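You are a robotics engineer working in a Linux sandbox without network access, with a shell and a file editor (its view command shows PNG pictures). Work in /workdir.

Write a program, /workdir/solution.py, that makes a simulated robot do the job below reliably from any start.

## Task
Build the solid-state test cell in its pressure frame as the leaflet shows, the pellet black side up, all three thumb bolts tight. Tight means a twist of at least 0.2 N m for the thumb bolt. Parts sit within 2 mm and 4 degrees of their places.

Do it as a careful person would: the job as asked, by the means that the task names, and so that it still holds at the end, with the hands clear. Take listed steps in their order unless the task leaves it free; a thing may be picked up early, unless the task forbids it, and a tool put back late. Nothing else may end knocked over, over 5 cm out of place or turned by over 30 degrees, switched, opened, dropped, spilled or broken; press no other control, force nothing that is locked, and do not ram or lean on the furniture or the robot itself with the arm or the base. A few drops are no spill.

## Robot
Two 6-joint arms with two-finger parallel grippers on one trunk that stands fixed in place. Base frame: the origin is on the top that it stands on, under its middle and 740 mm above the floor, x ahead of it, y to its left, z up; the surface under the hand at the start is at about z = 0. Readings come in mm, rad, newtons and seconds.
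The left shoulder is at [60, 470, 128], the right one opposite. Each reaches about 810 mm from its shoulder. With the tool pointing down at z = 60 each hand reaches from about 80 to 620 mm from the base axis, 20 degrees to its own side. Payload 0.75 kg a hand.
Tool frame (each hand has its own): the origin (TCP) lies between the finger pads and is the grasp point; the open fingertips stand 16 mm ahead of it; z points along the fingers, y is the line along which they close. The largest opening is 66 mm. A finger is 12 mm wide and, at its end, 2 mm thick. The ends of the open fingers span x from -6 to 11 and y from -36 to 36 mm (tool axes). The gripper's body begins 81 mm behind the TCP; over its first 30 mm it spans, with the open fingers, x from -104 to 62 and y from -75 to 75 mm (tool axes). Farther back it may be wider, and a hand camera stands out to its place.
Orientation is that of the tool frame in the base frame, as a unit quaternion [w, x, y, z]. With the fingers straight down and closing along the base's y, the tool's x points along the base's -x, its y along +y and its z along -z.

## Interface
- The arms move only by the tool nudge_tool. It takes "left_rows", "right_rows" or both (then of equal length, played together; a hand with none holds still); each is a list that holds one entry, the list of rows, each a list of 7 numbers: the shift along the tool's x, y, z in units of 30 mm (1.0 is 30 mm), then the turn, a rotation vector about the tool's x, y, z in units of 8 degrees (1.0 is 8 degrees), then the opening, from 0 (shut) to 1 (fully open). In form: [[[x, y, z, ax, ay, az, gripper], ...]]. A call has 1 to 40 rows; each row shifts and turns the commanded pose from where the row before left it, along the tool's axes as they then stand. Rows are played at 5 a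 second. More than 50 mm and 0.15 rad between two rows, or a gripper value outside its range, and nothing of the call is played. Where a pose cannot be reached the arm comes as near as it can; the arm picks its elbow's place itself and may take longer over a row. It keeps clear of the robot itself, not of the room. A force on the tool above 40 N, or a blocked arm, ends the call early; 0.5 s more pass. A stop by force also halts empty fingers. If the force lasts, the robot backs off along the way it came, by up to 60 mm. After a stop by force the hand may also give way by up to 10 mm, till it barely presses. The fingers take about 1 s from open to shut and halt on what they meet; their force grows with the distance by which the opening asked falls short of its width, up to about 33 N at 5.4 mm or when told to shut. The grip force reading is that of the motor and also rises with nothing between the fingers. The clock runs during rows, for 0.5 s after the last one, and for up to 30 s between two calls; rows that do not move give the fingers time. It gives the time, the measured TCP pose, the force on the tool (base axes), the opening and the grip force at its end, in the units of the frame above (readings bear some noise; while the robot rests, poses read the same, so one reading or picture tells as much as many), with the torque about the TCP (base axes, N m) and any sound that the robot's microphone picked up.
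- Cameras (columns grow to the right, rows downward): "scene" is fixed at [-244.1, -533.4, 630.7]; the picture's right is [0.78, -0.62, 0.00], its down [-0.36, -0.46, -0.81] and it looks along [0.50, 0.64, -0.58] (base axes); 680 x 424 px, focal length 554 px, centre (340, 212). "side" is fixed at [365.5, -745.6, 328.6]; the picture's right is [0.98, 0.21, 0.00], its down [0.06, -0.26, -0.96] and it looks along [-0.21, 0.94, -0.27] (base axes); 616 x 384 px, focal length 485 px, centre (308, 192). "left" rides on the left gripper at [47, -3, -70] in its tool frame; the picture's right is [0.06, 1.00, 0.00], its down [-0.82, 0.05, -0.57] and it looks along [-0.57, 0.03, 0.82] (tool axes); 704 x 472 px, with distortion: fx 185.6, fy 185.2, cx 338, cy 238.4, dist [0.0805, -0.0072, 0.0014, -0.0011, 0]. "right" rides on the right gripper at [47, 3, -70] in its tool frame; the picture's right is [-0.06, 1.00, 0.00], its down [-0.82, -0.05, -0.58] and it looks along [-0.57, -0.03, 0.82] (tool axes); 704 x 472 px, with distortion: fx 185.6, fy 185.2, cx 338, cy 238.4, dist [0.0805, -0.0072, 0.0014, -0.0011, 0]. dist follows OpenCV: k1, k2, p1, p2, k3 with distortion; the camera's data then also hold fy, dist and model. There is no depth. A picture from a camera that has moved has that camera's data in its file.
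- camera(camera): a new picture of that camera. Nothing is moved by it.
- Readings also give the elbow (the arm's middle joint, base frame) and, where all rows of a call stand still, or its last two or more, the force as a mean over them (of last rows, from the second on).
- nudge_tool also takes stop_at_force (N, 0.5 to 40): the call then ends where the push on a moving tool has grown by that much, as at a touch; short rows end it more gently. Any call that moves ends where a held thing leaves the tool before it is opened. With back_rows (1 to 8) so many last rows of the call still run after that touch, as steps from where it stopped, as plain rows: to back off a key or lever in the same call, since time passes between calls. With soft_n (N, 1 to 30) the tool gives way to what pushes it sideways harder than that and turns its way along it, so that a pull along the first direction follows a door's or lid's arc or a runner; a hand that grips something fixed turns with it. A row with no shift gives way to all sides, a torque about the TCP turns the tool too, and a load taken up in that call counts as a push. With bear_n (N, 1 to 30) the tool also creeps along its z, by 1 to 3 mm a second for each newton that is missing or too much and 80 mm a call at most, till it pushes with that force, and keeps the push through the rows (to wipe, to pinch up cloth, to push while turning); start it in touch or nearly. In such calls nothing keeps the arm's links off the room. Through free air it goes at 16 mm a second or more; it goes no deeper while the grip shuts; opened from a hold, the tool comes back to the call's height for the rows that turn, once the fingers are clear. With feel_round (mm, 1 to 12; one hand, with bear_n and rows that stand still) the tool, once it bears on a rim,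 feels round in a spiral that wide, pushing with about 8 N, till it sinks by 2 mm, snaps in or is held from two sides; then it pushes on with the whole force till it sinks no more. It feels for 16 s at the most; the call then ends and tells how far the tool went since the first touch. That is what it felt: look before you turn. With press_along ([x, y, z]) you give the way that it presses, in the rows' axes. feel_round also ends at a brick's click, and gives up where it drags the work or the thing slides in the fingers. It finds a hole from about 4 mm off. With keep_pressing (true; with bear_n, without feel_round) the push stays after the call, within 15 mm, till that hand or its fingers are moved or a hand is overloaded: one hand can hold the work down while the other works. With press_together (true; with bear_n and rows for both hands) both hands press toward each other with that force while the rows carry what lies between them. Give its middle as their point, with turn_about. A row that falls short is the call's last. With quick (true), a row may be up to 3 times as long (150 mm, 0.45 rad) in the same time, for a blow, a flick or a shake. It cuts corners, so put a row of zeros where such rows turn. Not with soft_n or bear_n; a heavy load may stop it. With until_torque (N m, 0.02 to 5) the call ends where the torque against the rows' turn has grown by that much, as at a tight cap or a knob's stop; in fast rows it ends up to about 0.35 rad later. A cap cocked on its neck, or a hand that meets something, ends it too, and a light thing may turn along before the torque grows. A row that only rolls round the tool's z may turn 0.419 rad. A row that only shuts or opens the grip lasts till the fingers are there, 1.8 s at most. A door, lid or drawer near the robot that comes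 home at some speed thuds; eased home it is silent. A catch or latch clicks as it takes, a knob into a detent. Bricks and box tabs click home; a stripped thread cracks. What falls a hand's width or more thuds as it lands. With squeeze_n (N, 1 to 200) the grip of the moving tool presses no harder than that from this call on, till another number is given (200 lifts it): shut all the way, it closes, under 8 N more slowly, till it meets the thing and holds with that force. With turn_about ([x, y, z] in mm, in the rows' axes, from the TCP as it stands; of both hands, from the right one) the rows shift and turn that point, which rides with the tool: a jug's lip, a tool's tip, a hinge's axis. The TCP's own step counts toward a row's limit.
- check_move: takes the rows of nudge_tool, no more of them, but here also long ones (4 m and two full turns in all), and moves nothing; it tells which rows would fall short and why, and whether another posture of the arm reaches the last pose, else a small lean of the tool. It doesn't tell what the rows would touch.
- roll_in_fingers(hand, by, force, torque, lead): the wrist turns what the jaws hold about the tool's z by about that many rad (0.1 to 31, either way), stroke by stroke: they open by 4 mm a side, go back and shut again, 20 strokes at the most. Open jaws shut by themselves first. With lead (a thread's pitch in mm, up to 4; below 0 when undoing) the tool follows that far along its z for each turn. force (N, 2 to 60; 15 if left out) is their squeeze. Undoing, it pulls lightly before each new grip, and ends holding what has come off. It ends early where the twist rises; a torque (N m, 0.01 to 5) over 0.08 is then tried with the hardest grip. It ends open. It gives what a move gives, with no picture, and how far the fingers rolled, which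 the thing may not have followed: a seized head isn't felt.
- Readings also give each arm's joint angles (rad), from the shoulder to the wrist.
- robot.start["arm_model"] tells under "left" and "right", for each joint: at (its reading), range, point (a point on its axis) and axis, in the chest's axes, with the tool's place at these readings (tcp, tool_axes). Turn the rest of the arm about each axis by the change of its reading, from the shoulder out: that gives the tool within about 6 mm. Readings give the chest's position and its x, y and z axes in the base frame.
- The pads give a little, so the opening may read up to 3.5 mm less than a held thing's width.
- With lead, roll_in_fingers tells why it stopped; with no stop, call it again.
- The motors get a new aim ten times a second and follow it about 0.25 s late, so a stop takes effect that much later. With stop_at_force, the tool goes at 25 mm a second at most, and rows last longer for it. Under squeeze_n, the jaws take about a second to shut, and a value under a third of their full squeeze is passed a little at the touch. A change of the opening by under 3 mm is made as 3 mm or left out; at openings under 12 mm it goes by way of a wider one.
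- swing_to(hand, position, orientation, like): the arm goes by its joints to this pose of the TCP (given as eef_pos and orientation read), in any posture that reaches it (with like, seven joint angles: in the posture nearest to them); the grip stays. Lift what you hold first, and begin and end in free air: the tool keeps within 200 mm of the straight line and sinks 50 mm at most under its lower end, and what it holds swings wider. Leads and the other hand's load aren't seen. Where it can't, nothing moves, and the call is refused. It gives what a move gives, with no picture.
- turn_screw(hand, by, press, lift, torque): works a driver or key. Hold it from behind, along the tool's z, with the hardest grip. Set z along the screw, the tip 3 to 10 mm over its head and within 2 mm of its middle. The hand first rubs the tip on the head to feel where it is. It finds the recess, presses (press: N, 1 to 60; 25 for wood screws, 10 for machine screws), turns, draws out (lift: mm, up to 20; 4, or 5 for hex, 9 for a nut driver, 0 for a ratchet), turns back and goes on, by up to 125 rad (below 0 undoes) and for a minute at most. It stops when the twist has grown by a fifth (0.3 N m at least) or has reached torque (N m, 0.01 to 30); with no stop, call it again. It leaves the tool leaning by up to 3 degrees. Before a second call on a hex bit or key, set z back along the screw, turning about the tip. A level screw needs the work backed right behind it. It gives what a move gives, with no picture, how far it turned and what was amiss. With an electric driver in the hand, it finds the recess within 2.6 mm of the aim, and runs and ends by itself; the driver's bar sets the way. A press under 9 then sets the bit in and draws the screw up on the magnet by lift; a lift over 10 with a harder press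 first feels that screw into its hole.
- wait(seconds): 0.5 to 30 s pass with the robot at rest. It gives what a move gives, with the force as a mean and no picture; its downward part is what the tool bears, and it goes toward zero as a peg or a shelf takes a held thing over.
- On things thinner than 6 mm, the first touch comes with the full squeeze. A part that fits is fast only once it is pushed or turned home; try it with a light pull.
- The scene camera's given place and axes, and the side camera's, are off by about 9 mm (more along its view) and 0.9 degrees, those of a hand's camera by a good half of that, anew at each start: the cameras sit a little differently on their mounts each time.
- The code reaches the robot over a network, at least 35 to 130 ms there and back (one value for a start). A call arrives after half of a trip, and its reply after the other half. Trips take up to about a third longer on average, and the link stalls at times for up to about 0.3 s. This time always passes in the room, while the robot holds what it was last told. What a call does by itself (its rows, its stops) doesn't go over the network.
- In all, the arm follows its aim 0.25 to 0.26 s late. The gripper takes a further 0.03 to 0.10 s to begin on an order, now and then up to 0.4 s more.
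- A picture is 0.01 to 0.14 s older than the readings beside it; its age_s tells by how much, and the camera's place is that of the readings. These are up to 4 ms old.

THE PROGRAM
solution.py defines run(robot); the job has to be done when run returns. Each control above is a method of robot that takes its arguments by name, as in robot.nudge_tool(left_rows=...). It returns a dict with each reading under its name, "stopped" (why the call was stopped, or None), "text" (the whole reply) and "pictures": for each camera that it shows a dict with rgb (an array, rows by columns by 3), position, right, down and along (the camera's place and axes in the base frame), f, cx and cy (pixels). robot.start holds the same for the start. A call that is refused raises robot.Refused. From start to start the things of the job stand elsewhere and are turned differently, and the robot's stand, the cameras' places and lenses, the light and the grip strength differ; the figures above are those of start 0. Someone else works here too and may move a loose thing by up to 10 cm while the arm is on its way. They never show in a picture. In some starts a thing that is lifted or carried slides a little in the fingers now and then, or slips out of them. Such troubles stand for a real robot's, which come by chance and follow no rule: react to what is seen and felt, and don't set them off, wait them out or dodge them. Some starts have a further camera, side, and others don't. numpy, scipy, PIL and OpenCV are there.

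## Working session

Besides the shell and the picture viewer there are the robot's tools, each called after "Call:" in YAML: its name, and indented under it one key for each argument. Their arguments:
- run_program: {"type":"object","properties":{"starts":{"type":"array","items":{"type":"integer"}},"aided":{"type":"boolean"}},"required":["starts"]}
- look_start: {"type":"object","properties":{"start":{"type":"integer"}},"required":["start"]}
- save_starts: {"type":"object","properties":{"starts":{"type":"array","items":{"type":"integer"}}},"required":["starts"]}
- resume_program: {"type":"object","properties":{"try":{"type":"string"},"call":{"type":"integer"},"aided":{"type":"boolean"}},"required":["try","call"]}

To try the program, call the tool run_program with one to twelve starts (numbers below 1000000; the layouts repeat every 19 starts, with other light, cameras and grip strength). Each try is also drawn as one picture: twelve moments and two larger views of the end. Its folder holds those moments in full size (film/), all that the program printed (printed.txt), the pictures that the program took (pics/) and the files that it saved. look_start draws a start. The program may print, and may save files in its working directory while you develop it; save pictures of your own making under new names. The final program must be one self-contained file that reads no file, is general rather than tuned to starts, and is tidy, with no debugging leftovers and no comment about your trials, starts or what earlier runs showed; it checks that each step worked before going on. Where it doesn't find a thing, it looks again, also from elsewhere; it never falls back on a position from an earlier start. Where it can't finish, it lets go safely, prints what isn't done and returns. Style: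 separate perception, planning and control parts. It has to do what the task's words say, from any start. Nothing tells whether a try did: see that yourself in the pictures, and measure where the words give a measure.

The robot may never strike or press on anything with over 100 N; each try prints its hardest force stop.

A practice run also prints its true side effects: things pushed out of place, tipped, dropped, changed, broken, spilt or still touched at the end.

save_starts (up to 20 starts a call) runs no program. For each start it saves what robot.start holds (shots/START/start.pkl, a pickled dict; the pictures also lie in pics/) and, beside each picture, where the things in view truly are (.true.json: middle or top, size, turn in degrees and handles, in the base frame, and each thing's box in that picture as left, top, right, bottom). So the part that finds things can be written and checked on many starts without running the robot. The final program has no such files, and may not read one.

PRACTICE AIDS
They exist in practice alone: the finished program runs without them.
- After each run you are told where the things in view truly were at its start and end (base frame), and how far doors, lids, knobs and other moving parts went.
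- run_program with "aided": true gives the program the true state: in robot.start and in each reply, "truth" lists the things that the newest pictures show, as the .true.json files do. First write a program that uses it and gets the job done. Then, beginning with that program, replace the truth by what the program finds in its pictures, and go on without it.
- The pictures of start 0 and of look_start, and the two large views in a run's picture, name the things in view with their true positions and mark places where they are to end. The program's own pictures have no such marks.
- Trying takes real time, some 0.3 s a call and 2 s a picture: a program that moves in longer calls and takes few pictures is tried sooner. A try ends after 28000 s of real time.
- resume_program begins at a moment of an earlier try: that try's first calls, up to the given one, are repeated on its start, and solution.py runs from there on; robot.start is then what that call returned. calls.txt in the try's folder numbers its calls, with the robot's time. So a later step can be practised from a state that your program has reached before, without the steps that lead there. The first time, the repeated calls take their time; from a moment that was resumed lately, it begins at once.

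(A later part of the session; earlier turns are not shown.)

```bash
cd /workdir; cat src/45_parts.py src/70_planning.py src/75_transfers.py
```

```text
# =====================================================================
# The parts and what is known about them
# =====================================================================

@dataclass(frozen=True)
class Kind:
    """What is known of a part beforehand. Heights are those of its underside, in mm."""

    name: str
    shape: object
    entry: float        # where it first meets the cell
    release: float      # as deep as the fingers can take it
    seat: float         # where it ends
    tips: float         # the fingertips hold it this far above its underside
    width: float        # and it is this wide there
    squeeze: float      # N
    mate: object = None     # the shape that centres it, if that is not the base
    play: float = 0.8       # it still finds its way in from this far off


class Kinds:
    cup = Kind("white cup", CUP, 21.0, 17.0, 17.0, 6.0, 40.0, 15.0)
    steel_piston = Kind("steel piston", STEEL_PISTON, 31.0, 27.0, 27.0, 20.0, 13.0, 20.0, CUP)
    lower_ring = Kind("lower seal ring", RING, 65.0, 39.0, 39.0, 0.8, 22.0, 3.0, STEEL_PISTON)
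    body = Kind("cell body", BODY, 65.0, 43.0, 43.0, 18.0, 30.0, 15.0, STEEL_PISTON)
    jacket = Kind("steel jacket", JACKET, 81.0, 49.0, 49.0, 8.0, 40.0, 20.0, BODY)
    pellet = Kind("pellet", PELLET, 78.6, 76.2, 65.0, 3.4, 13.0, 6.0, BODY)
    upper_ring = Kind("upper seal ring", RING, 81.0, 78.5, 78.2, 2.0, 22.0, 3.0, BODY)
    brass_piston = Kind("brass piston", BRASS_PISTON, 82.5, 71.0, 71.0, 14.0, 32.0, 20.0, BODY)
    cap = Kind("black cap", CAP, 95.0, 91.0, 91.0, 4.0, 40.0, 15.0, BRASS_PISTON)
    sleeve = Kind("spacer sleeve", SLEEVE, 21.0, 15.5, 15.5, 72.0, 14.0, 20.0)
    plate = Kind("pressure plate", PLATE, 106.5, 101.0, 101.0, 17.0, 18.0, 30.0)
    bolt = Kind("thumb bolt", BOLT, 115.0, 14.3, 14.3, 110.5, 26.0, 20.0, PLATE, 2.5)


CENTRE = np.zeros(3)
LOOSE = [Kinds.plate, Kinds.cup, Kinds.cap, Kinds.body, Kinds.brass_piston, Kinds.jacket, Kinds.steel_piston]
CONTENTS = {RACK: [(Kinds.sleeve, (x, -25.0, 8.0)) for x in (-52.0, 0.0, 52.0)]
                  + [(Kinds.bolt, (x, 23.0, 3.5)) for x in (-52.0, 0.0, 52.0)],
            TRAY: [(Kinds.pellet, (-21.5, 0.0, 22.0)), (Kinds.upper_ring, (22.5, 0.0, 22.0)),
                   (Kinds.lower_ring, (68.5, 0.0, 22.0))]}
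LEAFLET_STEPS = ([(kind, CENTRE) for kind in (Kinds.cup, Kinds.steel_piston, Kinds.lower_ring, Kinds.body, Kinds.jacket,
                                              Kinds.pellet, Kinds.upper_ring, Kinds.brass_piston, Kinds.cap)]
                 + [(Kinds.sleeve, place) for place in BOLT_PLACES] + [(Kinds.plate, CENTRE)]
                 + [(Kinds.bolt, place) for place in BOLT_PLACES])


class Trouble(Exception):
    """A step went wrong."""


class Missing(Trouble):
    """A part, or the base, is not where it was expected."""

    def __init__(self, what):
        super().__init__("the %s is not where it was" % ("base" if what is BASE else what.kind.name))
        self.what = what


class Thing:
    """One part, where it was last seen. Once it is fitted, its pose is kept relative to the base."""

    def __init__(self, kind, pose, holder=None):
        self.kind, self.pose, self.holder = kind, pose, holder
        self.bound_for, self.fitted = None, None


class World:
    """All that is known to stand on the table."""

    MAST = np.vstack([circle(34.0, z, (-0.25 * z, 0.0), 10.0)[0] for z in range(60, 500, 15)])

    def __init__(self):
        self.base, self.things, self.fixtures = None, [], {}
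        self.robot = [(MAST_FOOT, Pose(CENTRE))]

    def move_base(self, pose):
        self.base = settled(pose, 0.0)
        for thing in self.things:
            if thing.fitted is not None:
                thing.pose = self.base @ thing.fitted

    def move_holder(self, shape, pose):
        for thing in self.things:
            if thing.holder is shape:
                thing.pose = pose @ self.fixtures[shape].inverse() @ thing.pose
        self.fixtures[shape] = pose

    def fitted(self, shape):
        return [thing for thing in self.things if thing.fitted is not None and thing.kind.shape is shape]

    def solids(self, without=()):
        """Shape and pose of everything."""
        known = list(self.fixtures.items()) + ([] if self.base is None else [(BASE, self.base)])
        return (self.robot + [(shape, pose) for shape, pose in known if shape not in without]
                + [(thing.kind.shape, thing.pose) for thing in self.things if thing not in without])

    def blockers(self, point, without=()):
        return [(shape, pose) for shape, pose in self.solids(without) if apart(pose.p, point) < shape.radius + 130]

    def cloud(self, without=()):
        return np.vstack([self.MAST] + [pose.apply(shape.surface) for shape, pose in self.solids(without)])


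# =====================================================================
# Planning: clearances, grips and routes
# =====================================================================

PINCH = np.array([2.8, 0.0, 12.0])          # the point of the tool that lies on a held part's axis
OPEN = 66.0


class Hull:
    def __init__(self, corners):
        self.corners = np.array(corners, float)
        self.planes = np.unique(ConvexHull(self.corners).equations.round(3), axis=0)

    def distance(self, points):
        return float((points @ self.planes[:, :3].T + self.planes[:, 3]).max(axis=1).min(initial=200.0))


def box(xs, ys, zs):
    return Hull([(x, y, z) for x in xs for y in ys for z in zs])


FINGER = Hull(np.vstack([FINGER_HULL, [[-27.0, 10.0, -48.0], [27.0, 10.0, -48.0]]]))
HAND = [box((-28, 28), (-75, 75), (-100, -72)), box((-32, 32), (-45, 45), (-230, -100)),
        box((-104, 0), (-25, 25), (-150, -81)),
        Hull([(x, y, z) for x, z in ((28, -76), (55, -64), (64, -78), (62, -86), (28, -100)) for y in (-16, 16)])]
HAND_CORNERS = np.vstack([hull.corners for hull in HAND])


def finger_clearance(tool, opening, cloud):
    local = tool.local(cloud)
    local[:, 1] = np.abs(local[:, 1]) - opening / 2
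    return FINGER.distance(local[(np.abs(local) < 110).all(axis=1)])


def arm_clearance(kinematics, tool, cloud):
    """Of the gripper's body and the forearm, from the cloud and from the table."""
    elbow, wrist, _, _ = kinematics.chain(kinematics.inverse(tool))
    share = np.clip((cloud - wrist) @ (elbow - wrist) / kinematics.fore ** 2, 0, 1)
    forearm = np.linalg.norm(cloud - wrist - share[:, None] * (elbow - wrist), axis=1).min() - 45.0
    local = tool.local(cloud)
    local = local[(np.abs(local - [-35, 0, -150]) < [130, 135, 140]).all(axis=1)]
    return min([forearm, tool.apply(HAND_CORNERS)[:, 2].min()] + [hull.distance(local) for hull in HAND])


class Hold:
    """A part in the fingers, with its pose in the tool's frame."""

    def __init__(self, thing, pose, support, taken_at):
        self.thing, self.kind, self.pose = thing, thing.kind, pose
        self.support, self.taken_at = support, taken_at

    def clearance(self, tool, cloud):
        part, shape = tool @ self.pose, self.kind.shape
        local = part.local(cloud)
        beside = np.hypot(local[:, 0], local[:, 1]) - shape.radius
        return min(part.p[2], np.maximum(beside, np.maximum(-local[:, 2], local[:, 2] - shape.height)).min())


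def yaw_and_lean(tool):
    yaw = np.arctan2(-tool.R[0, 1], tool.R[1, 1])
    return yaw, np.arctan2(tool.R[:, 2] @ heading(yaw), -tool.R[2, 2])


def pinching(point, yaw, lean):
    """The tool's pose with its pinch at a point."""
    axes = tool_axes(yaw, lean)
    return Pose(point - axes @ PINCH, axes)


def gripping(kind, place, yaw, lean):
    """The tool's pose when it holds a part that stands at a place.

    A hand that leans far takes it higher up, to keep its camera off the table, and with the very tips."""
    tips = np.clip(56.0 * np.sin(lean) - 94.0 * np.cos(lean) + 6.0, kind.tips, max(kind.tips, kind.shape.height - 3.5))
    short = np.clip(0.8 * (lean / DEG - 60.0), 0.0, 3.0 + 0.12 * kind.width)
    return pinching(place + UP * (tips + 4.0 * np.cos(lean) + 4.5 * abs(np.sin(lean))) - short * heading(yaw), yaw, lean)


def straight(a, b, step=6.0):
    """Poses along the straight way from a to b, without a itself."""
    change = a.change_to(b)
    count = int(max(np.linalg.norm(change[:3]), 200 * np.linalg.norm(change[3:])) / step) + 1
    return [a.varied(change * (i + 1) / count) for i in range(count)]


class Planner:
    """Plans for one arm. A stance is the wrist's bearing, reach and height, and the tool's twist and lean."""

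    def __init__(self, calibration, world):
        self.calibration, self.kinematics, self.world = calibration, calibration.kinematics, world

    def reaches(self, tool, margin=0.0):
        return self.kinematics.allows(self.calibration.angles_for(tool), margin)

    def bearing(self, point):
        return np.arctan2(*(point - self.kinematics.shoulder)[1::-1])

    def stance(self, tool):
        wrist = tool.p - self.kinematics.hand * tool.R[:, 2]
        yaw, lean = yaw_and_lean(tool)
        bearing = self.bearing(wrist)
        return np.array([bearing, apart(wrist, self.kinematics.shoulder), wrist[2], wrap(yaw - bearing), lean])

    def tool_at(self, stance):
        bearing, reach, height, twist, lean = stance
        axes = tool_axes(bearing + twist, lean)
        wrist = at_height(self.kinematics.shoulder + reach * heading(bearing), height)
        return Pose(wrist + self.kinematics.hand * axes[:, 2], axes)

    def clearance(self, tool, opening, cloud, hold=None):
        least = min(finger_clearance(tool, opening, cloud), arm_clearance(self.kinematics, tool, cloud), tool.p[2] - 16)
        return least if hold is None else min(least, hold.clearance(tool, cloud))

    def raised(self, tool, height):
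        """The stance with the TCP at least at this height, drawn in as far as the arm's length demands."""
        stance = self.stance(tool.shifted(UP * max(0.0, height - tool.p[2])))
        rise = stance[2] - self.kinematics.shoulder[2]
        stance[1] = min(stance[1], np.sqrt(max(596.0 ** 2 - rise ** 2, 200.0 ** 2)))
        return stance

    def leg(self, a, b):
        count = int(np.abs((b - a) * [550, 1, 1, 130, 220]).max() / 12) + 1
        return [self.tool_at(a + (b - a) * (i + 1) / count) for i in range(count)]

    def route(self, start, goal, opening, hold=None):
        """Legs (lists of tool poses) from start to goal that keep clear of everything, or None."""
        cloud = self.world.cloud([] if hold is None else [hold.thing])
        ends = [(tool, min(self.clearance(tool, opening, cloud, hold), 18.0) - 1.0) for tool in (start, goal)]

        def clear(tool):
            needed = min([18.0] + [own + 0.15 * max(0.0, apart(tool.p, end.p) - 15) for end, own in ends])
            return self.reaches(tool, -0.02) and self.clearance(tool, opening, cloud, hold) >= needed

        first, last = self.stance(start), self.stance(goal)
        for ways in chain(self.detours(start, goal), self.side_steps(first, last, clear)):
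            stances = [first] + ways + [last]
            legs = [self.leg(a, b) for a, b in zip(stances, stances[1:]) if np.abs(a - b).max() > 1e-3]
            if all(clear(tool) for leg in legs for tool in leg):
                return legs
        return None

    def detours(self, start, goal):
        yield []
        low = max(start.p[2], goal.p[2])
        heights = [low] + [height for height in range(60, 340, 30) if height > low + 10]
        for height in heights:
            yield [self.raised(start, height), self.raised(goal, height)]
        for height in heights[len(heights) // 2:]:
            a, b = self.raised(start, height), self.raised(goal, height)
            for reach in (330.0, 230.0):
                yield [a, np.r_[a[0], reach, height + 200, a[3], 0.0], np.r_[b[0], reach, height + 200, b[3], 0.0], b]

    def side_steps(self, first, last, clear):
        """Ways that leave one stance and enter the other from the side, for where the arm can't rise over things."""
        steps = [np.array([turn, -inward, rise, 0.0, 0.0])
                 for turn, inward, rise in product((0.0, 0.2, -0.2, 0.45, -0.45), (0.0, 70.0, 160.0), (0.0, 50.0, 110.0, 190.0))]
        outs, ins = ([end + step for step in steps if all(map(clear, self.leg(end, end + step)))] for end in (first, last))

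        def length(ways):
            return np.linalg.norm(np.diff([first, *ways, last], axis=0) * [450, 1, 0.5, 0, 0], axis=1).sum()

        for ways in sorted(product(outs, ins), key=length)[:400]:
            if all(map(clear, self.leg(*ways)[::3])):
                yield list(ways)

    def grips(self, kind, place, leans, rise, opening, cloud, yaws=None):
        """Ways (cost, yaw, lean) to hold a part at a place and to come there from rise mm above, the best first."""
        found, facing = [], self.bearing(place)
        near = cloud[np.linalg.norm(cloud[:, :2] - place[:2], axis=1) < 450]
        if yaws is None:        # they include the one that reaches farthest past the end of the shoulder's turn
            yaws = np.sign(self.kinematics.shoulder[1]) * (np.pi / 2 - TURN_INWARD) + np.arange(24) * 15 * DEG
        for lean in leans:
            for yaw in yaws:
                tool = gripping(kind, place, yaw, lean)
                above = tool.shifted(UP * rise)
                if not (self.reaches(tool, 0.012) and self.reaches(above, 0.012)):
                    continue
                fingers = finger_clearance(tool, opening, near)
                rest = min(arm_clearance(self.kinematics, pose, near) for pose in (tool, above))
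                if fingers > 2.0 and rest > 5.0:
                    cost = (3.0 * abs(lean) + 0.15 * abs(wrap(yaw - facing)) + 0.1 * max(0.0, 10 - fingers)
                            + 0.04 * max(0.0, 30 - rest) + self.strain(above))
                    found.append((cost, yaw, lean))
        return sorted(found)

    def strain(self, tool):
        """Grows near the ends of the arm's reach and turn."""
        a = self.calibration.angles_for(tool)
        to_limit = min(a[0] - self.kinematics.low[0], self.kinematics.high[0] - a[0])
        return 2.0 * max(0.0, 0.75 - a[2]) + 8.0 * max(0.0, 0.04 - to_limit)

    def viewpoints(self, point, distance, count, opening, hold=None):
        """Tool poses, well apart, from which the camera has a point in its free view."""
        cloud, found = self.world.cloud([] if hold is None else [hold.thing]), []
        sight = self.calibration.mount.p + distance * np.array([-0.12, 0.0, 1.0])
        for lean in np.array([0, 20, 35, 50]) * DEG:
            for twist in np.array([0, 75, -75, 35, -35, 110, -110, 150, -150]) * DEG:
                axes = tool_axes(self.bearing(point) + twist, lean)
                tool = Pose(point - axes @ sight, axes)
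                if (len(found) < count and all(abs(wrap(twist - other)) > 60 * DEG for other, _ in found)
                        and self.reaches(tool, 0.03) and self.clearance(tool, opening, cloud, hold) > 25):
                    found.append((twist, tool))
        return [tool for _, tool in sorted(found, key=lambda view: view[0])]

    def base_views(self):
        """Tool poses round the base, in postures that differ enough to tell the joints' errors apart."""
        base, cloud, views = self.world.base.p, self.world.cloud(), []
        for twist, lean, height in ((70, 0, 130), (120, 15, 90), (40, -20, 110), (-20, 30, 70), (-40, 0, 100),
                                    (-70, 0, 60), (-120, 15, 150)):
            yaw, lean = self.bearing(base) + twist * DEG, lean * DEG
            stance = self.stance(pinching(base + UP * height + heading(yaw) * (20 - height * np.tan(lean)), yaw, lean))
            stance[0] = np.clip(stance[0], self.kinematics.low[0] + 0.06, self.kinematics.high[0] - 0.06)
            low = self.tool_at(stance)
            tools = (self.tool_at(self.raised(low, low.p[2] + up) * [1, 0.98, 1, 1, 1]) for up in range(0, 150, 20))
            views += list(islice((t for t in tools if self.reaches(t, 0.03) and self.clearance(t, OPEN, cloud) > 30), 1))
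        return views

    def overview(self, round_):
        """Tool poses high over this arm's half of the table; each round has other ones."""
        side, shift = np.sign(self.kinematics.shoulder[1]), np.array([-30.0, 30.0, 10.0, 25.0, 0.0]) * [0, 1, -0.7][round_]
        views = np.array([(280, 130, 235, -10, 35), (300, 170, 220, 0, 0), (190, 160, 220, -10, 0),
                          (110, 190, 220, -135, 20), (140, 270, 220, -170, 0), (110, 330, 220, -185, 28),
                          (210, 420, 220, 10, 0), (340, 420, 220, 0, 12), (340, 290, 240, 0, 30)]) + shift
        tools = [Pose([x, side * y, z], tool_axes(side * yaw * DEG, lean * DEG)) for x, y, z, yaw, lean in views]
        return [tool for tool in tools if self.reaches(tool, 0.02)]

    @property
    def parking(self):
        return self.tool_at(np.array([0.2 * np.sign(self.kinematics.shoulder[1]), 230.0, 470.0, 0.0, 0.0]))


@dataclass
class Transfer:
    """One arm takes a part with one yaw and sets it down at a place with another, at the same lean."""

    cost: float
    arm: object
    thing: Thing
    lean: float
    take_yaw: float
    put_yaw: float
    place: Pose


LEANS = np.array([0, 4, -4, 8, -8, 12, -12, 16, -16, 20, -20, 25, 30, 35, 40, 45, 50, 54, 58, 61, 63, 65, 66, 67, 68, 69, 70]) * DEG
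HOVER = 18.0


def fitting_leans(kind):
    """The leans with which the fingers can put a part into the frame."""
    most = {PELLET: 8, RING: 12, PLATE: 25, SLEEVE: 50, BOLT: 50}.get(kind.shape, 25)
    return LEANS[np.abs(LEANS) < (most + 0.5) * DEG]


def spread(kind):
    """The opening with which the fingers go round a part."""
    return min(kind.width + 16.0, OPEN)


def lift_off(kind):
    """How far the hand rises to get its fingers off a part, or the part out of its holder."""
    return max(kind.shape.height - kind.tips + 14.0, 35.0)


def carrying(tool, hold, place):
    """The pose nearest to the tool's own with which the held part stands upright at a place."""
    part = tool @ hold.pose
    axes = rotation(np.cross(part.R[:, 2], UP)) @ tool.R
    if hold.kind is Kinds.plate and place.p[2] > BASE_TOP:
        axes = rot_z(wrap(place.yaw - part.yaw, 120 * DEG)) @ axes
    return Pose(place.p - axes @ hold.pose.p, axes)


def has_way(transfer, over):
    """The arm can carry the part from above where it stands to this point."""
    thing, kind = transfer.thing, transfer.thing.kind
    grip = gripping(kind, thing.pose.p, transfer.take_yaw, transfer.lean)
    return transfer.arm.planner.route(grip.shifted(UP * lift_off(kind)), gripping(kind, over, transfer.put_yaw, transfer.lean),
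                                      kind.width, Hold(thing, grip.inverse() @ thing.pose, 1.0, grip)) is not None


def plan_transfer(arms, world, thing, place, leans):
    """The best way to carry a part to a place in the frame or on the table, or None."""
    kind, best, in_frame = thing.kind, None, place.p[2] > 1.0
    rise = max(kind.entry - kind.seat + HOVER if in_frame else HOVER, kind.shape.height - kind.tips + 10.0)
    around_part = world.cloud([thing] + [t for t in world.things if t.fitted and apart(t.pose.p, thing.pose.p) < 5])
    around_place = world.cloud([thing] + [t for t in world.things if t.fitted and apart(t.pose.p, place.p) < 5])
    at, over = at_height(place.p, kind.release * in_frame), at_height(place.p, kind.entry * in_frame + HOVER)
    for lean in leans:
        if best is not None and best.cost < 6.0 * abs(lean):
            break
        for arm in arms:
            takes = arm.planner.grips(kind, thing.pose.p, [lean], lift_off(kind), spread(kind), around_part)
            for take_cost, take_yaw, _ in takes if kind is Kinds.plate else takes[:1]:
                yaws = None
                if kind is Kinds.plate and in_frame:
                    yaws = take_yaw + place.yaw - thing.pose.yaw + np.array([0, 120, 240]) * DEG
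                for put_cost, put_yaw, _ in arm.planner.grips(kind, at, [lean], rise, spread(kind), around_place, yaws)[:1]:
                    transfer = Transfer(take_cost + put_cost, arm, thing, lean, take_yaw, put_yaw, place)
                    if (best is None or transfer.cost < best.cost) and has_way(transfer, over):
                        best = transfer
    return best


def plan_fetch(arms, world, thing, place):
    """A way to carry a part to a free spot on the table from which it can go on to its place, or None."""
    kind, cloud = thing.kind, world.cloud([thing])
    if kind is Kinds.bolt or not any(arm.planner.grips(kind, thing.pose.p, LEANS, 35.0, spread(kind), cloud) for arm in arms):
        return None
    spots = [np.array([x, y, 0.0]) for x in range(130, 425, 25) for y in range(-400, 401, 25)]
    spots = [spot for spot in spots if np.linalg.norm(cloud[:, :2] - spot[:2], axis=1).min() > kind.shape.radius + 35
             and apart(spot, thing.pose.p) > 30]
    for spot in sorted(spots, key=lambda spot: apart(spot, thing.pose.p) + 0.3 * apart(spot, place.p)):
        before, thing.pose = thing.pose, Pose(spot, thing.pose.R)
        onward = plan_transfer(arms, world, thing, place, fitting_leans(kind)[:7])
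        thing.pose = before
        fetch = onward and plan_transfer(arms, world, thing, Pose(spot), LEANS)
        if fetch:
            return fetch
    return None


HUB = np.array([0.0, 0.0, 12.0])            # the point of the tool that lies on a turned bolt's axis
BOLT_TIGHT = 9.5                            # height of a tight bolt's tip


@dataclass
class Strokes:
    """An arm turns a bolt's head from the first yaw down to the last, again and again."""

    arm: object
    bolt: Thing
    lean: float
    first: float
    last: float

    def tool(self, yaw):
        axes = tool_axes(yaw, self.lean)
        height = BOLT_TIGHT + Kinds.bolt.tips + 4.0 * np.cos(self.lean) + 4.5 * np.sin(self.lean)
        return Pose(at_height(self.bolt.pose.p, height) - axes @ HUB, axes)

    def arc(self, start, end):
        return [self.tool(yaw) for yaw in np.linspace(start, end, int(abs(end - start) / 0.125) + 2)[1:]]


def plan_strokes(arms, world, bolt):
    """The widest strokes, with the least lean, that an arm has room for; or None."""
    cloud, twists = world.cloud([bolt]), np.arange(-160, 161, 10) * DEG
    for lean in np.array([0, 8, 15, 20, 25, 30, 35]) * DEG:
        found = []
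        for arm in arms:
            planner, probe = arm.planner, Strokes(arm, bolt, lean, 0.0, 0.0)
            yaws = planner.bearing(bolt.pose.p) + twists
            room = [planner.reaches(tool, 0.02) and planner.reaches(tool.shifted(UP * 25), 0.02)
                    and arm_clearance(arm.kinematics, tool, cloud) > 12 and finger_clearance(tool, 38.0, cloud) > 1.5
                    for tool in map(probe.tool, yaws)]
            for count in range(10, 20 if lean == 0 else 15):
                for i in range(len(yaws) - count + 1):
                    if all(room[i:i + count]):
                        middle = yaws[i:i + count].mean()
                        cost = 10 * planner.strain(probe.tool(middle)) + 0.3 * abs(middle - yaws.mean()) - count
                        found.append((cost, Strokes(arm, bolt, lean, yaws[i + count - 1], yaws[i])))
        if found:
            return min(found, key=lambda option: option[0])[1]
    return None
```

```bash
cd /workdir; cat src/80_control.py src/85_scout.py
```

```text
# =====================================================================
# Control: moving the soft arms
# =====================================================================

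class Link:
    """The robot and its latest readings."""

    def __init__(self, robot):
        self.robot, self.readings = robot, robot.start

    def call(self, name, **arguments):
        try:
            reply = getattr(self.robot, name)(**arguments)
        except self.robot.Refused as refusal:
            raise Trouble("%s was refused: %s" % (name, refusal))
        if "left_eef_pos" in reply:
            self.readings = reply
        return reply


class Arm:
    """Each joint rests anywhere within a friction band about its aim, so the aim is set off to make up for it."""

    SAG = np.array([0.0, -1.88, -1.8, -9.0, -7.0, 0.0]) * TICK          # per N m of the arm's weight
    BAND = np.array([2.8, 2.2, 4.4, 0.6, 0.2, 2.2]) * TICK
    LEARNING = np.array([0.4, 0.4, 0.4, 0.2, 0.2, 0.3])
    STUCK = np.array([1.5, 0.9, 1.3, 0.0, 0.0, 3.0]) * TICK               # a joint this near is left alone

    def __init__(self, link, side, world):
        self.link, self.side, start = link, side, link.readings
        self.kinematics = Kinematics(start["arm_model"][side], np.array(start["chest position"]))
        mount = self.kinematics.forward(self.angles).inverse() @ camera_pose(start["pictures"][side])
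        self.calibration = Calibration(self.kinematics, mount)
        self.planner = Planner(self.calibration, world)
        world.robot.append((ARM_FOOT, Pose(at_height(self.kinematics.shoulder, 0.0))))
        self.aimed, self.bias = self.angles, np.zeros(6)
        self.grip, self.hold = OPEN, None

    def reading(self, name):
        return self.link.readings[self.side + "_" + name]

    @property
    def angles(self):
        """The joint readings, refined by the finer reading of the TCP."""
        a = np.array(self.reading("joint angles"))[JOINTS] * self.kinematics.signs
        tcp = self.kinematics.forward(a).p
        slopes = self.kinematics.jacobian(a, tcp)[:3]
        return a + slopes.T @ np.linalg.solve(slopes @ slopes.T + 400.0 ** 2 * np.eye(3), self.reading("eef_pos") - tcp)

    @property
    def tool(self):
        return self.calibration.tool(self.angles)

    @property
    def opening(self):
        return self.reading("opening")

    def look(self):
        data = self.link.call("camera", camera=self.side)["pictures"][self.side]
        picture = Picture(data, self.angles, self.tool, self.calibration.mount, self.opening)
        picture.mask_fingers()
        return picture

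    def aim(self, goal, way):
        """The aim that brings the joints to goal when they come the given way (-1 to 1 each)."""
        weight = self.kinematics.weight_torque(goal)
        band = self.BAND + [0.0, 0.8 * TICK * abs(weight[1]), 0.0, 0.0, 0.0, 0.0]
        aim = goal + self.SAG * weight + band * way + self.bias
        aim[0] = np.clip(aim[0], self.kinematics.low[0], self.kinematics.high[0])
        return aim

    def joints_for(self, tool):
        goal = self.calibration.angles_for(tool)
        if goal is None:
            raise Trouble("a pose is out of the %s arm's reach" % self.side)
        return goal

    def swing(self, aim):
        pose = self.kinematics.forward(aim)
        reply = self.link.call("swing_to", hand=self.side, position=pose.p.tolist(),
                               orientation=np.roll(Rotation.from_matrix(pose.R).as_quat(), 1).tolist(),
                               like=np.insert(aim * self.kinematics.signs, 2, 0.0).tolist())
        self.aimed = aim
        self.check(reply)

    def play(self, aims, **options):
        for first in range(0, len(aims), 40):
            rows, pose = [], self.kinematics.forward(self.aimed)
            for aim in aims[first:first + 40]:
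                step = pose.inverse() @ self.kinematics.forward(aim)
                rows.append(np.r_[step.p / 30, rotation_vector(step.R) / (8 * DEG), self.grip / OPEN].tolist())
                pose, self.aimed = pose @ step, aim
            self.check(self.link.call("nudge_tool", **{self.side + "_rows": [rows]}, **options))

    def check(self, reply):
        if reply["stopped"] or "out of reach" in reply["text"]:
            self.aimed = self.aim(self.angles, 0.0)
            raise Trouble("the %s arm was stopped: %s" % (self.side, reply["stopped"] or "out of reach"))

    def paced(self, path, speed):
        """Joint angles for each row along a path of joint angles, starting and ending gently."""
        poses = [self.kinematics.forward(a) for a in path]
        changes = np.array([a.change_to(b) for a, b in zip(poses, poses[1:])])
        lengths = np.max([np.linalg.norm(changes[:, :3], axis=1), 250 * np.linalg.norm(changes[:, 3:], axis=1),
                          250 * np.abs(np.diff(path, axis=0)).max(axis=1)], axis=0)
        marks = np.r_[0.0, np.cumsum(lengths + 1e-6)]
        steps = np.ones(1) * speed / 5 * 0.35
        while steps.sum() < marks[-1]:
            count = np.arange(len(steps) + 1)
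            steps = speed / 5 * np.minimum(0.35 * (1 + np.minimum(count, count[::-1])), 1.0)
        places = np.cumsum(steps) / steps.sum() * marks[-1]
        return np.array([np.interp(places, marks, joint) for joint in np.transpose(path)]).T

    def follow(self, legs, speed):
        """Along legs of tool poses, at speed mm a second."""
        goals = [self.angles]
        for leg in legs:
            goals += list(self.paced([goals[-1]] + [self.joints_for(tool) for tool in leg], speed))
        aims = [self.aim(goal, np.clip((goal - before) / TICK, -1, 1)) for before, goal in zip(goals, goals[1:])]
        self.play(aims)
        self.swing(aims[-1])

    def travel(self, goal):
        legs = self.planner.route(self.tool, goal, self.opening, self.hold)
        if legs is None:
            raise Trouble("no clear way for the %s arm" % self.side)
        if legs:
            self.follow(legs, 150.0 if self.hold is None else 120.0)

    def glide(self, goal, speed=50.0):
        self.follow([straight(self.tool, goal)], speed)

    def rise(self, height):
        """Straight up, as far as the arm reaches."""
        way = list(takewhile(lambda tool: self.planner.reaches(tool, -0.05), straight(self.tool, self.tool.shifted(UP * height), 3.0)))
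        if way and height > 0.5:
            self.follow([way], 50.0)

    def relax(self):
        """Stops pressing on whatever the hand touches."""
        self.swing(self.aim(self.angles, 0.0))

    def step(self, tool, point=PINCH, press=0.0, learn=True):
        """One short move that brings a point of the tool to where that pose has it, pressing down with press N.

        The wrist, which has little friction, makes up for the joints that are left alone."""
        goal, now = self.joints_for(tool), self.angles
        slopes = self.kinematics.jacobian(goal, tool.apply(point))[:3]
        way = np.sign(goal - now) * (np.abs(goal - now) > self.STUCK)
        left = (goal - now) * (way == 0)
        goal -= left
        wrist = slopes[:, 3:5]
        goal[3:5] += np.linalg.solve(wrist.T @ wrist + 40.0 ** 2 * np.eye(2), wrist.T @ (slopes @ left))
        torque = -1e-3 * press * slopes[2]
        if press:
            way[1:3] = np.sign(torque[1:3])
        self.swing(self.aim(goal, way) - self.SAG * torque)
        if learn:
            self.bias += self.LEARNING * np.abs(way) * np.clip(goal - self.angles, -4 * TICK, 4 * TICK)

    def miss(self, tool, point):
        return self.tool.apply(point) - tool.apply(point)

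    def settle(self, tool, tolerance, point=PINCH, tries=7, height_tolerance=1.3):
        """Corrects until the given point of the tool is where that pose has it."""
        for _ in range(tries):
            miss = self.miss(tool, point)
            if np.hypot(miss[0], miss[1]) < tolerance and abs(miss[2]) < height_tolerance:
                return
            if np.linalg.norm(miss) > 12.0:
                raise Trouble("the %s hand is held back by something" % self.side)
            self.step(tool, point)

    def lower(self, tool, point, stride=1.3):
        """Down to a pose in short steps, or until something bears the hand. Returns the height that is left."""
        pressing, free = 0.0, [0.5]
        while True:
            height, force = self.miss(tool, point)[2], self.reading("force")[2]
            if height < 0.4 or pressing > 10.0 or (pressing >= 3.0 and force - np.median(free) > 3.5):
                return height
            drop = min(stride, height) if not pressing else 0.3
            self.step(tool.shifted(UP * (height - drop)), point, pressing, learn=False)
            sunk = height - self.miss(tool, point)[2]
            if sunk < 0.45:
                pressing += 1.5
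            else:
                pressing = max(0.0, pressing - 1.5 * sunk)
                free.append(self.reading("force")[2])

    def set_fingers(self, opening, squeeze=200.0):
        self.grip = float(np.clip(opening, 0.0, OPEN))
        self.play([self.aimed] * (2 if self.grip else 6), squeeze_n=squeeze)

    @property
    def gripped(self):
        """The fingers stand as wide as the held part."""
        return self.hold is not None and -4.0 < self.opening - self.hold.kind.width < 1.5

    def turn(self, way, torque):
        """Along tool poses about an upright axis. True if a twist of this many N m ended it."""
        goals = [self.joints_for(tool) for tool in way]
        aims = [self.aim(goal, np.clip((goal - before) / TICK, -1, 1)) for before, goal in zip([self.angles] + goals, goals)]
        try:
            self.play(aims, until_torque=torque)
        except Trouble:
            if "torque" not in (self.link.readings["stopped"] or ""):
                raise
            return True
        if abs(wrap(yaw_and_lean(self.tool)[0] - yaw_and_lean(way[-1])[0])) < 0.15:
            return False
        self.relax()
        return True


# =====================================================================
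# Control: looking for things
# =====================================================================

SURE = 0.5          # a search has found its thing from this support on


def make_room(arms, working=None):
    """Parks every arm but the working one."""
    for arm in arms:
        if arm is not working and np.linalg.norm(arm.tool.p - arm.planner.parking.p) > 60:
            arm.travel(arm.planner.parking)


class Scout:
    """Moves the hand cameras about, and keeps the world and the arms' calibrations up to date."""

    def __init__(self, arms, world):
        self.arms, self.world, self.taken = arms, world, []

    def visit(self, arm, tools):
        make_room(self.arms, arm)
        if arm.hold is None and arm.grip < OPEN:
            arm.set_fingers(OPEN)
        pictures = []
        for tool in tools:
            if arm.planner.route(arm.tool, tool, arm.opening, arm.hold) is not None:
                arm.travel(tool)
                pictures.append(arm.look())
        return pictures

    def survey(self):
        """Finds everything on the table, and the arms' errors."""
        for arm in self.arms:
            self.see_fingers(arm)
        for round_ in range(3):
            for arm in self.arms:
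                self.taken += [(arm.calibration, picture) for picture in self.visit(arm, arm.planner.overview(round_))]
            self.take_stock()
            if len(self.world.things) == len(LEAFLET_STEPS) and LEAFLET in self.world.fixtures:
                break
        if self.world.base is None or RACK not in self.world.fixtures:
            raise Trouble("the frame's base or the rack can't be found")
        for arm in reversed(self.arms):
            self.taken += [(arm.calibration, picture) for picture in self.visit(arm, arm.planner.base_views())]
        self.calibrate(8.0, 3.0)
        for thing in self.world.things:
            self.confirm(self.pictures, thing)
        self.taken = []

    @property
    def pictures(self):
        return [picture for _, picture in self.taken]

    def see_fingers(self, arm):
        for opening in (40.0, OPEN):
            arm.set_fingers(opening)
            picture = arm.look()
            fit = find_fingertips(picture)
            if fit.support > 0.6:
                arm.calibration.note_fingers(picture, fit)
        calibrate([arm.calibration], Pose(CENTRE))

    def calibrate(self, *searches):
        """Sights the base anew in all pictures, ever more narrowly, and fits the arms' errors to that."""
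        for reach in searches:
            for arm in self.arms:
                arm.calibration.base_sightings = []
            blockers = self.world.blockers(self.world.base.p, [BASE])
            for calibration, picture in self.taken:
                fit = fit_pose(picture, BASE, self.world.base, [0.6 * reach] * 3 + [0.015 + 0.0015 * reach] * 3, reach, blockers)
                if fit.support > 0.7 and fit.support * fit.points > 60:
                    calibration.note_base(picture, fit)
            self.solve()

    def solve(self):
        self.world.move_base(calibrate([arm.calibration for arm in self.arms], self.world.base))
        for calibration, picture in self.taken:
            picture.tool, picture.mount = calibration.tool(picture.angles), calibration.mount
            picture.mask_fingers()

    def take_stock(self):
        world, pictures = self.world, self.pictures
        if world.base is None:
            for picture, fit in spot_base(pictures):
                self.taken[pictures.index(picture)][0].note_base(picture, fit)
                world.move_base(fit.pose)
            if world.base is None:
                return
            self.solve()
        self.calibrate(35.0, 15.0, 5.0)
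        world.move_base(orient(pictures, world.base, 90 * DEG, [(SOCKET, place) for place in BOLT_PLACES]))
        for holder, contents in CONTENTS.items():
            fit = Fit(None) if holder in world.fixtures else search(pictures, holder, TABLE, world.solids())
            if fit.support > SURE:
                pose = orient(pictures, fit.pose, 180 * DEG, [(kind.shape, place) for kind, place in contents])
                world.fixtures[holder] = pose
                world.things += [Thing(kind, pose @ Pose(place), holder) for kind, place in contents]
        fit = search_leaflet(pictures, world.solids([LEAFLET]))
        if fit.support > SURE:
            world.fixtures[LEAFLET] = fit.pose
        for kind in LOOSE:
            if not any(thing.kind is kind for thing in world.things):
                fit = search(pictures, kind.shape, TABLE, world.solids())
                if fit.support > SURE:
                    world.things.append(Thing(kind, fit.pose))

    def confirm(self, pictures, thing):
        fit = recognise(pictures, thing.kind.shape, thing.pose, self.world.solids([thing]))
        if fit.support > SURE:
            thing.pose = fit.pose
        return fit.support > SURE

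    def look_round(self, point, distance, count):
        """Pictures of the place round a point, by the arm that has the better views."""
        arms = [arm for arm in self.arms if arm.hold is not None] or self.arms
        views = [(arm, arm.planner.viewpoints(point, distance, count, OPEN, arm.hold)) for arm in arms]
        arm, tools = max(views, key=lambda view: len(view[1]) - apart(view[0].tool.p, point) / 1000)
        return self.visit(arm, tools)

    def search_rounds(self, point):
        """Ever more pictures and wider regions round a point."""
        pictures = self.look_round(at_height(point, 20.0), 230.0, 3)
        yield pictures, around(point, 150.0)
        for round_ in range(2):
            for arm in self.arms:
                pictures = pictures + self.visit(arm, arm.planner.overview(round_))
            yield pictures, TABLE

    def find_base(self):
        world = self.world
        for pictures, region in self.search_rounds(world.base.p):
            fit = search(pictures, BASE, region, world.solids([BASE] + [thing for thing in world.things if thing.fitted]))
            if fit.support > SURE:
                world.move_base(Pose(fit.pose.p, rot_z(world.base.yaw + wrap(fit.pose.yaw - world.base.yaw, 90 * DEG))))
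                return
        raise Trouble("the base can't be found again")

    def find(self, thing):
        """Looks for a part that was moved or has fallen."""
        for pictures, region in self.search_rounds(thing.pose.p):
            if thing.holder is not None:
                self.follow_holder(pictures, thing.holder, region)
            if self.confirm(pictures, thing) or self.find_upright(pictures, thing, region):
                return
        raise Trouble("the %s can't be found standing upright" % thing.kind.name)

    def follow_holder(self, pictures, holder, region):
        world, before = self.world, self.world.fixtures[holder]
        fit = search(pictures, holder, region, world.solids([holder] + [t for t in world.things if t.holder is holder]))
        if fit.support > SURE and apart(fit.pose.p, before.p) > 5.0:
            world.move_holder(holder, Pose(fit.pose.p, rot_z(before.yaw + wrap(fit.pose.yaw - before.yaw, 180 * DEG))))

    def find_upright(self, pictures, thing, region):
        solids = self.world.solids([thing])
        floors = {0.0} | {float(round(pose.p[2] + shape.height)) for shape, pose in solids if isinstance(shape, Slab)
                          or apart(pose.p, self.world.base.p) < 5}
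        fit = best_of(search(pictures, thing.kind.shape, region, solids, floor) for floor in floors)
        if fit.support > SURE:
            thing.pose, thing.holder = fit.pose, None
        return fit.support > SURE
```

```bash
cd /workdir; head -22 tmp/mon.txt | cut -c1-150; for s in 38 39 40 41 46 49 50 53 54 55; do echo $s $(ls runs/023_start$s/pics/*.png | wc -l) $(stat -c %y runs/023_start$s/notes.txt runs/023_start$s/film.png| cut -c12-19); done; ls -l --time-style=full-iso runs/023_start50/pics | head -8; grep -E "TAKE|TIGHTEN|END|survey" runs/023_start50/notes.txt | cut -c1-90
```

```text
22:10 397 3587 0.01 15/112 
22:12 353 3630 0.00 14/112 
22:14 1307 2677 0.21 151/2 150/2 149/2 147/2 144/2 144/1 144/2 143/1 140/1 140/1 15/0 15/0 15/0 15/0 15/0 15/0 15/0 15/0 15/0 15/0 14/113 
22:16 2042 1941 11.58 232/21 230/20 228/28 227/23 225/35 224/28 223/17 219/34 200/23 199/16 15/0 15/0 15/0 15/0 15/0 15/0 15/0 15/0 15/0 15/0 14/114 
22:18 1718 2265 5.63 214/40 206/39 201/39 196/40 176/40 176/39 174/39 173/39 171/39 171/40 15/0 15/0 15/0 15/0 15/0 15/0 15/0 15/0 15/0 15/0 14/115 
22:20 1644 2339 1.12 206/44 190/44 188/44 188/44 185/45 178/48 171/46 171/44 167/44 149/46 15/0 15/0 15/0 15/0 15/0 15/0 15/0 15/1 15/0 15/1 14/116 
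22:22 1590 2393 0.36 206/46 185/47 178/51 176/46 171/47 171/46 167/46 167/46 155/47 153/47 15/1 15/1 15/1 15/1 15/1 15/1 15/1 15/1 15/1 15/1 14/116 
22:24 1588 2395 0.36 206/46 185/48 178/53 176/47 171/50 171/47 167/47 167/47 155/49 153/48 15/1 15/1 15/1 15/1 15/1 15/1 15/1 15/1 15/1 15/1 14/117 
22:26 1466 2518 0.12 206/50 185/50 178/55 176/48 171/48 167/49 167/48 156/49 153/48 15/2 15/2 15/2 15/2 15/1 15/2 15/2 15/2 15/2 14/118 
22:28 1349 2635 0.22 207/51 185/52 178/57 176/49 171/50 167/49 156/50 154/49 15/2 15/2 15/2 15/2 15/2 15/2 15/2 15/2 14/119 
22:30 1224 2760 0.08 207/53 185/53 176/50 171/53 167/49 158/51 156/52 15/3 15/2 15/2 15/3 15/3 15/2 15/3 14/120 
22:32 1130 2854 0.11 207/57 186/55 176/51 171/57 160/53 158/51 15/3 15/3 15/3 15/3 15/3 15/3 14/121 
22:34 1005 2979 0.12 207/61 186/62 177/51 160/54 158/52 15/3 15/3 15/4 15/3 15/4 14/122 
22:36 819 3165 0.14 186/63 177/53 160/55 154/53 15/4 15/4 15/4 15/4 14/122 
22:38 825 3159 0.10 186/65 177/53 160/55 158/53 15/4 15/4 15/4 15/4 14/123 
22:40 827 3156 0.11 186/72 177/54 160/56 158/54 15/4 15/4 15/4 15/5 14/124 
22:42 830 3154 0.01 186/74 177/54 160/57 158/55 15/5 15/4 15/5 15/5 14/125 
22:44 834 3150 0.06 186/74 177/55 160/58 158/55 15/5 15/5 15/5 15/5 14/126 
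22:46 830 3154 0.04 186/77 177/56 160/59 158/56 15/5 15/5 15/5 15/6 14/127 
22:48 826 3158 0.07 186/77 177/56 160/60 158/56 15/5 15/6 15/5 15/6 14/127 
22:50 831 3153 0.01 186/78 177/57 160/60 158/57 15/5 15/6 15/6 15/6 14/128 
22:52 828 3156 0.03 186/78 177/58 160/61 158/58 15/5 15/6 15/6 15/7 14/129 
38 65 22:25:10 00:00:00
39 126 22:34:27 00:00:00
40 90 22:31:36 00:00:00
41 229 23:39:06 00:00:00
46 119 22:33:05 00:00:00
49 72 22:27:19 00:00:00
50 191 00:10:18 00:00:00
53 198 23:15:07 00:00:00
54 217 23:18:19 00:00:00
55 83 22:28:27 00:00:00
total 82092
-rw-r--r-- 1 agent agent    271 1970-01-01 00:00:00.000000000 +0000 000_left.json
-rw-r--r-- 1 agent agent 436868 1970-01-01 00:00:00.000000000 +0000 000_left.png
-rw-r--r-- 1 agent agent    276 1970-01-01 00:00:00.000000000 +0000 000_right.json
-rw-r--r-- 1 agent agent 490890 1970-01-01 00:00:00.000000000 +0000 000_right.png
-rw-r--r-- 1 agent agent    192 1970-01-01 00:00:00.000000000 +0000 000_scene.json
-rw-r--r-- 1 agent agent 402613 1970-01-01 00:00:00.000000000 +0000 000_scene.png
-rw-r--r-- 1 agent agent    197 1970-01-01 00:00:00.000000000 +0000 000_side.json
 178 survey [139.62, 78.58, 0.0] 23.33 [10, 9] [[0.77, -0.37, 0.41, -1.66, 0.54, 2.94], [-
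 178 TAKE white cup left 61 [-19.88, 103.74, 0.0] to [130.0, 225.0, 0.0]
 218 TAKE white cup left -8 [129.27, 224.19, 0.0] to [139.62, 78.58, 17.0]
 266 TAKE steel piston right -20 [93.42, -91.5, 0.0] to [139.97, 78.74, 27.0]
 310 TAKE lower seal ring left -8 [272.32, 198.07, 22.0] to [140.49, 78.55, 39.0]
 370 TAKE cell body left -12 [185.61, 427.04, 0.0] to [139.96, 78.71, 43.0]
 427 TAKE steel jacket left -8 [219.73, -58.45, 0.0] to [139.85, 78.36, 49.0]
 492 TAKE pellet left -8 [275.93, 288.95, 22.0] to [139.53, 78.35, 65.0]
 535 TAKE upper seal ring left -8 [275.21, 244.83, 22.0] to [139.8, 78.52, 78.2]
 572 TAKE brass piston left -8 [137.51, 334.48, 0.0] to [139.97, 78.32, 71.0]
 647 TAKE black cap right -20 [334.76, -319.98, 0.0] to [140.04, 78.19, 91.0]
 694 TAKE spacer sleeve left 20 [302.24, -43.12, 8.0] to [122.8, 119.51, 15.5]
 751 TAKE spacer sleeve left 25 [304.14, -95.85, 8.0] to [113.07, 42.53, 15.5]
 800 TAKE spacer sleeve right 8 [305.92, -148.1, 8.0] to [184.36, 72.84, 15.5]
 851 TAKE pressure plate right 20 [181.13, -229.37, 0.0] to [139.87, 78.64, 101.0]
 899 TAKE thumb bolt left 16 [348.78, -42.32, 3.5] to [122.38, 119.98, 14.3]
 980 TAKE thumb bolt left 25 [349.47, -89.4, 3.5] to [113.01, 42.35, 14.3]
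1050 TAKE thumb bolt right 20 [350.98, -141.37, 3.5] to [184.56, 73.25, 14.3]
1131 TIGHTEN left 15.0 90.0
1639 TIGHTEN left 30.0 90.0
2033 TIGHTEN left 0.0 180.0
2533 TIGHTEN left 0.0 180.0
2587 TIGHTEN left 0.0 180.0
2625 END
```

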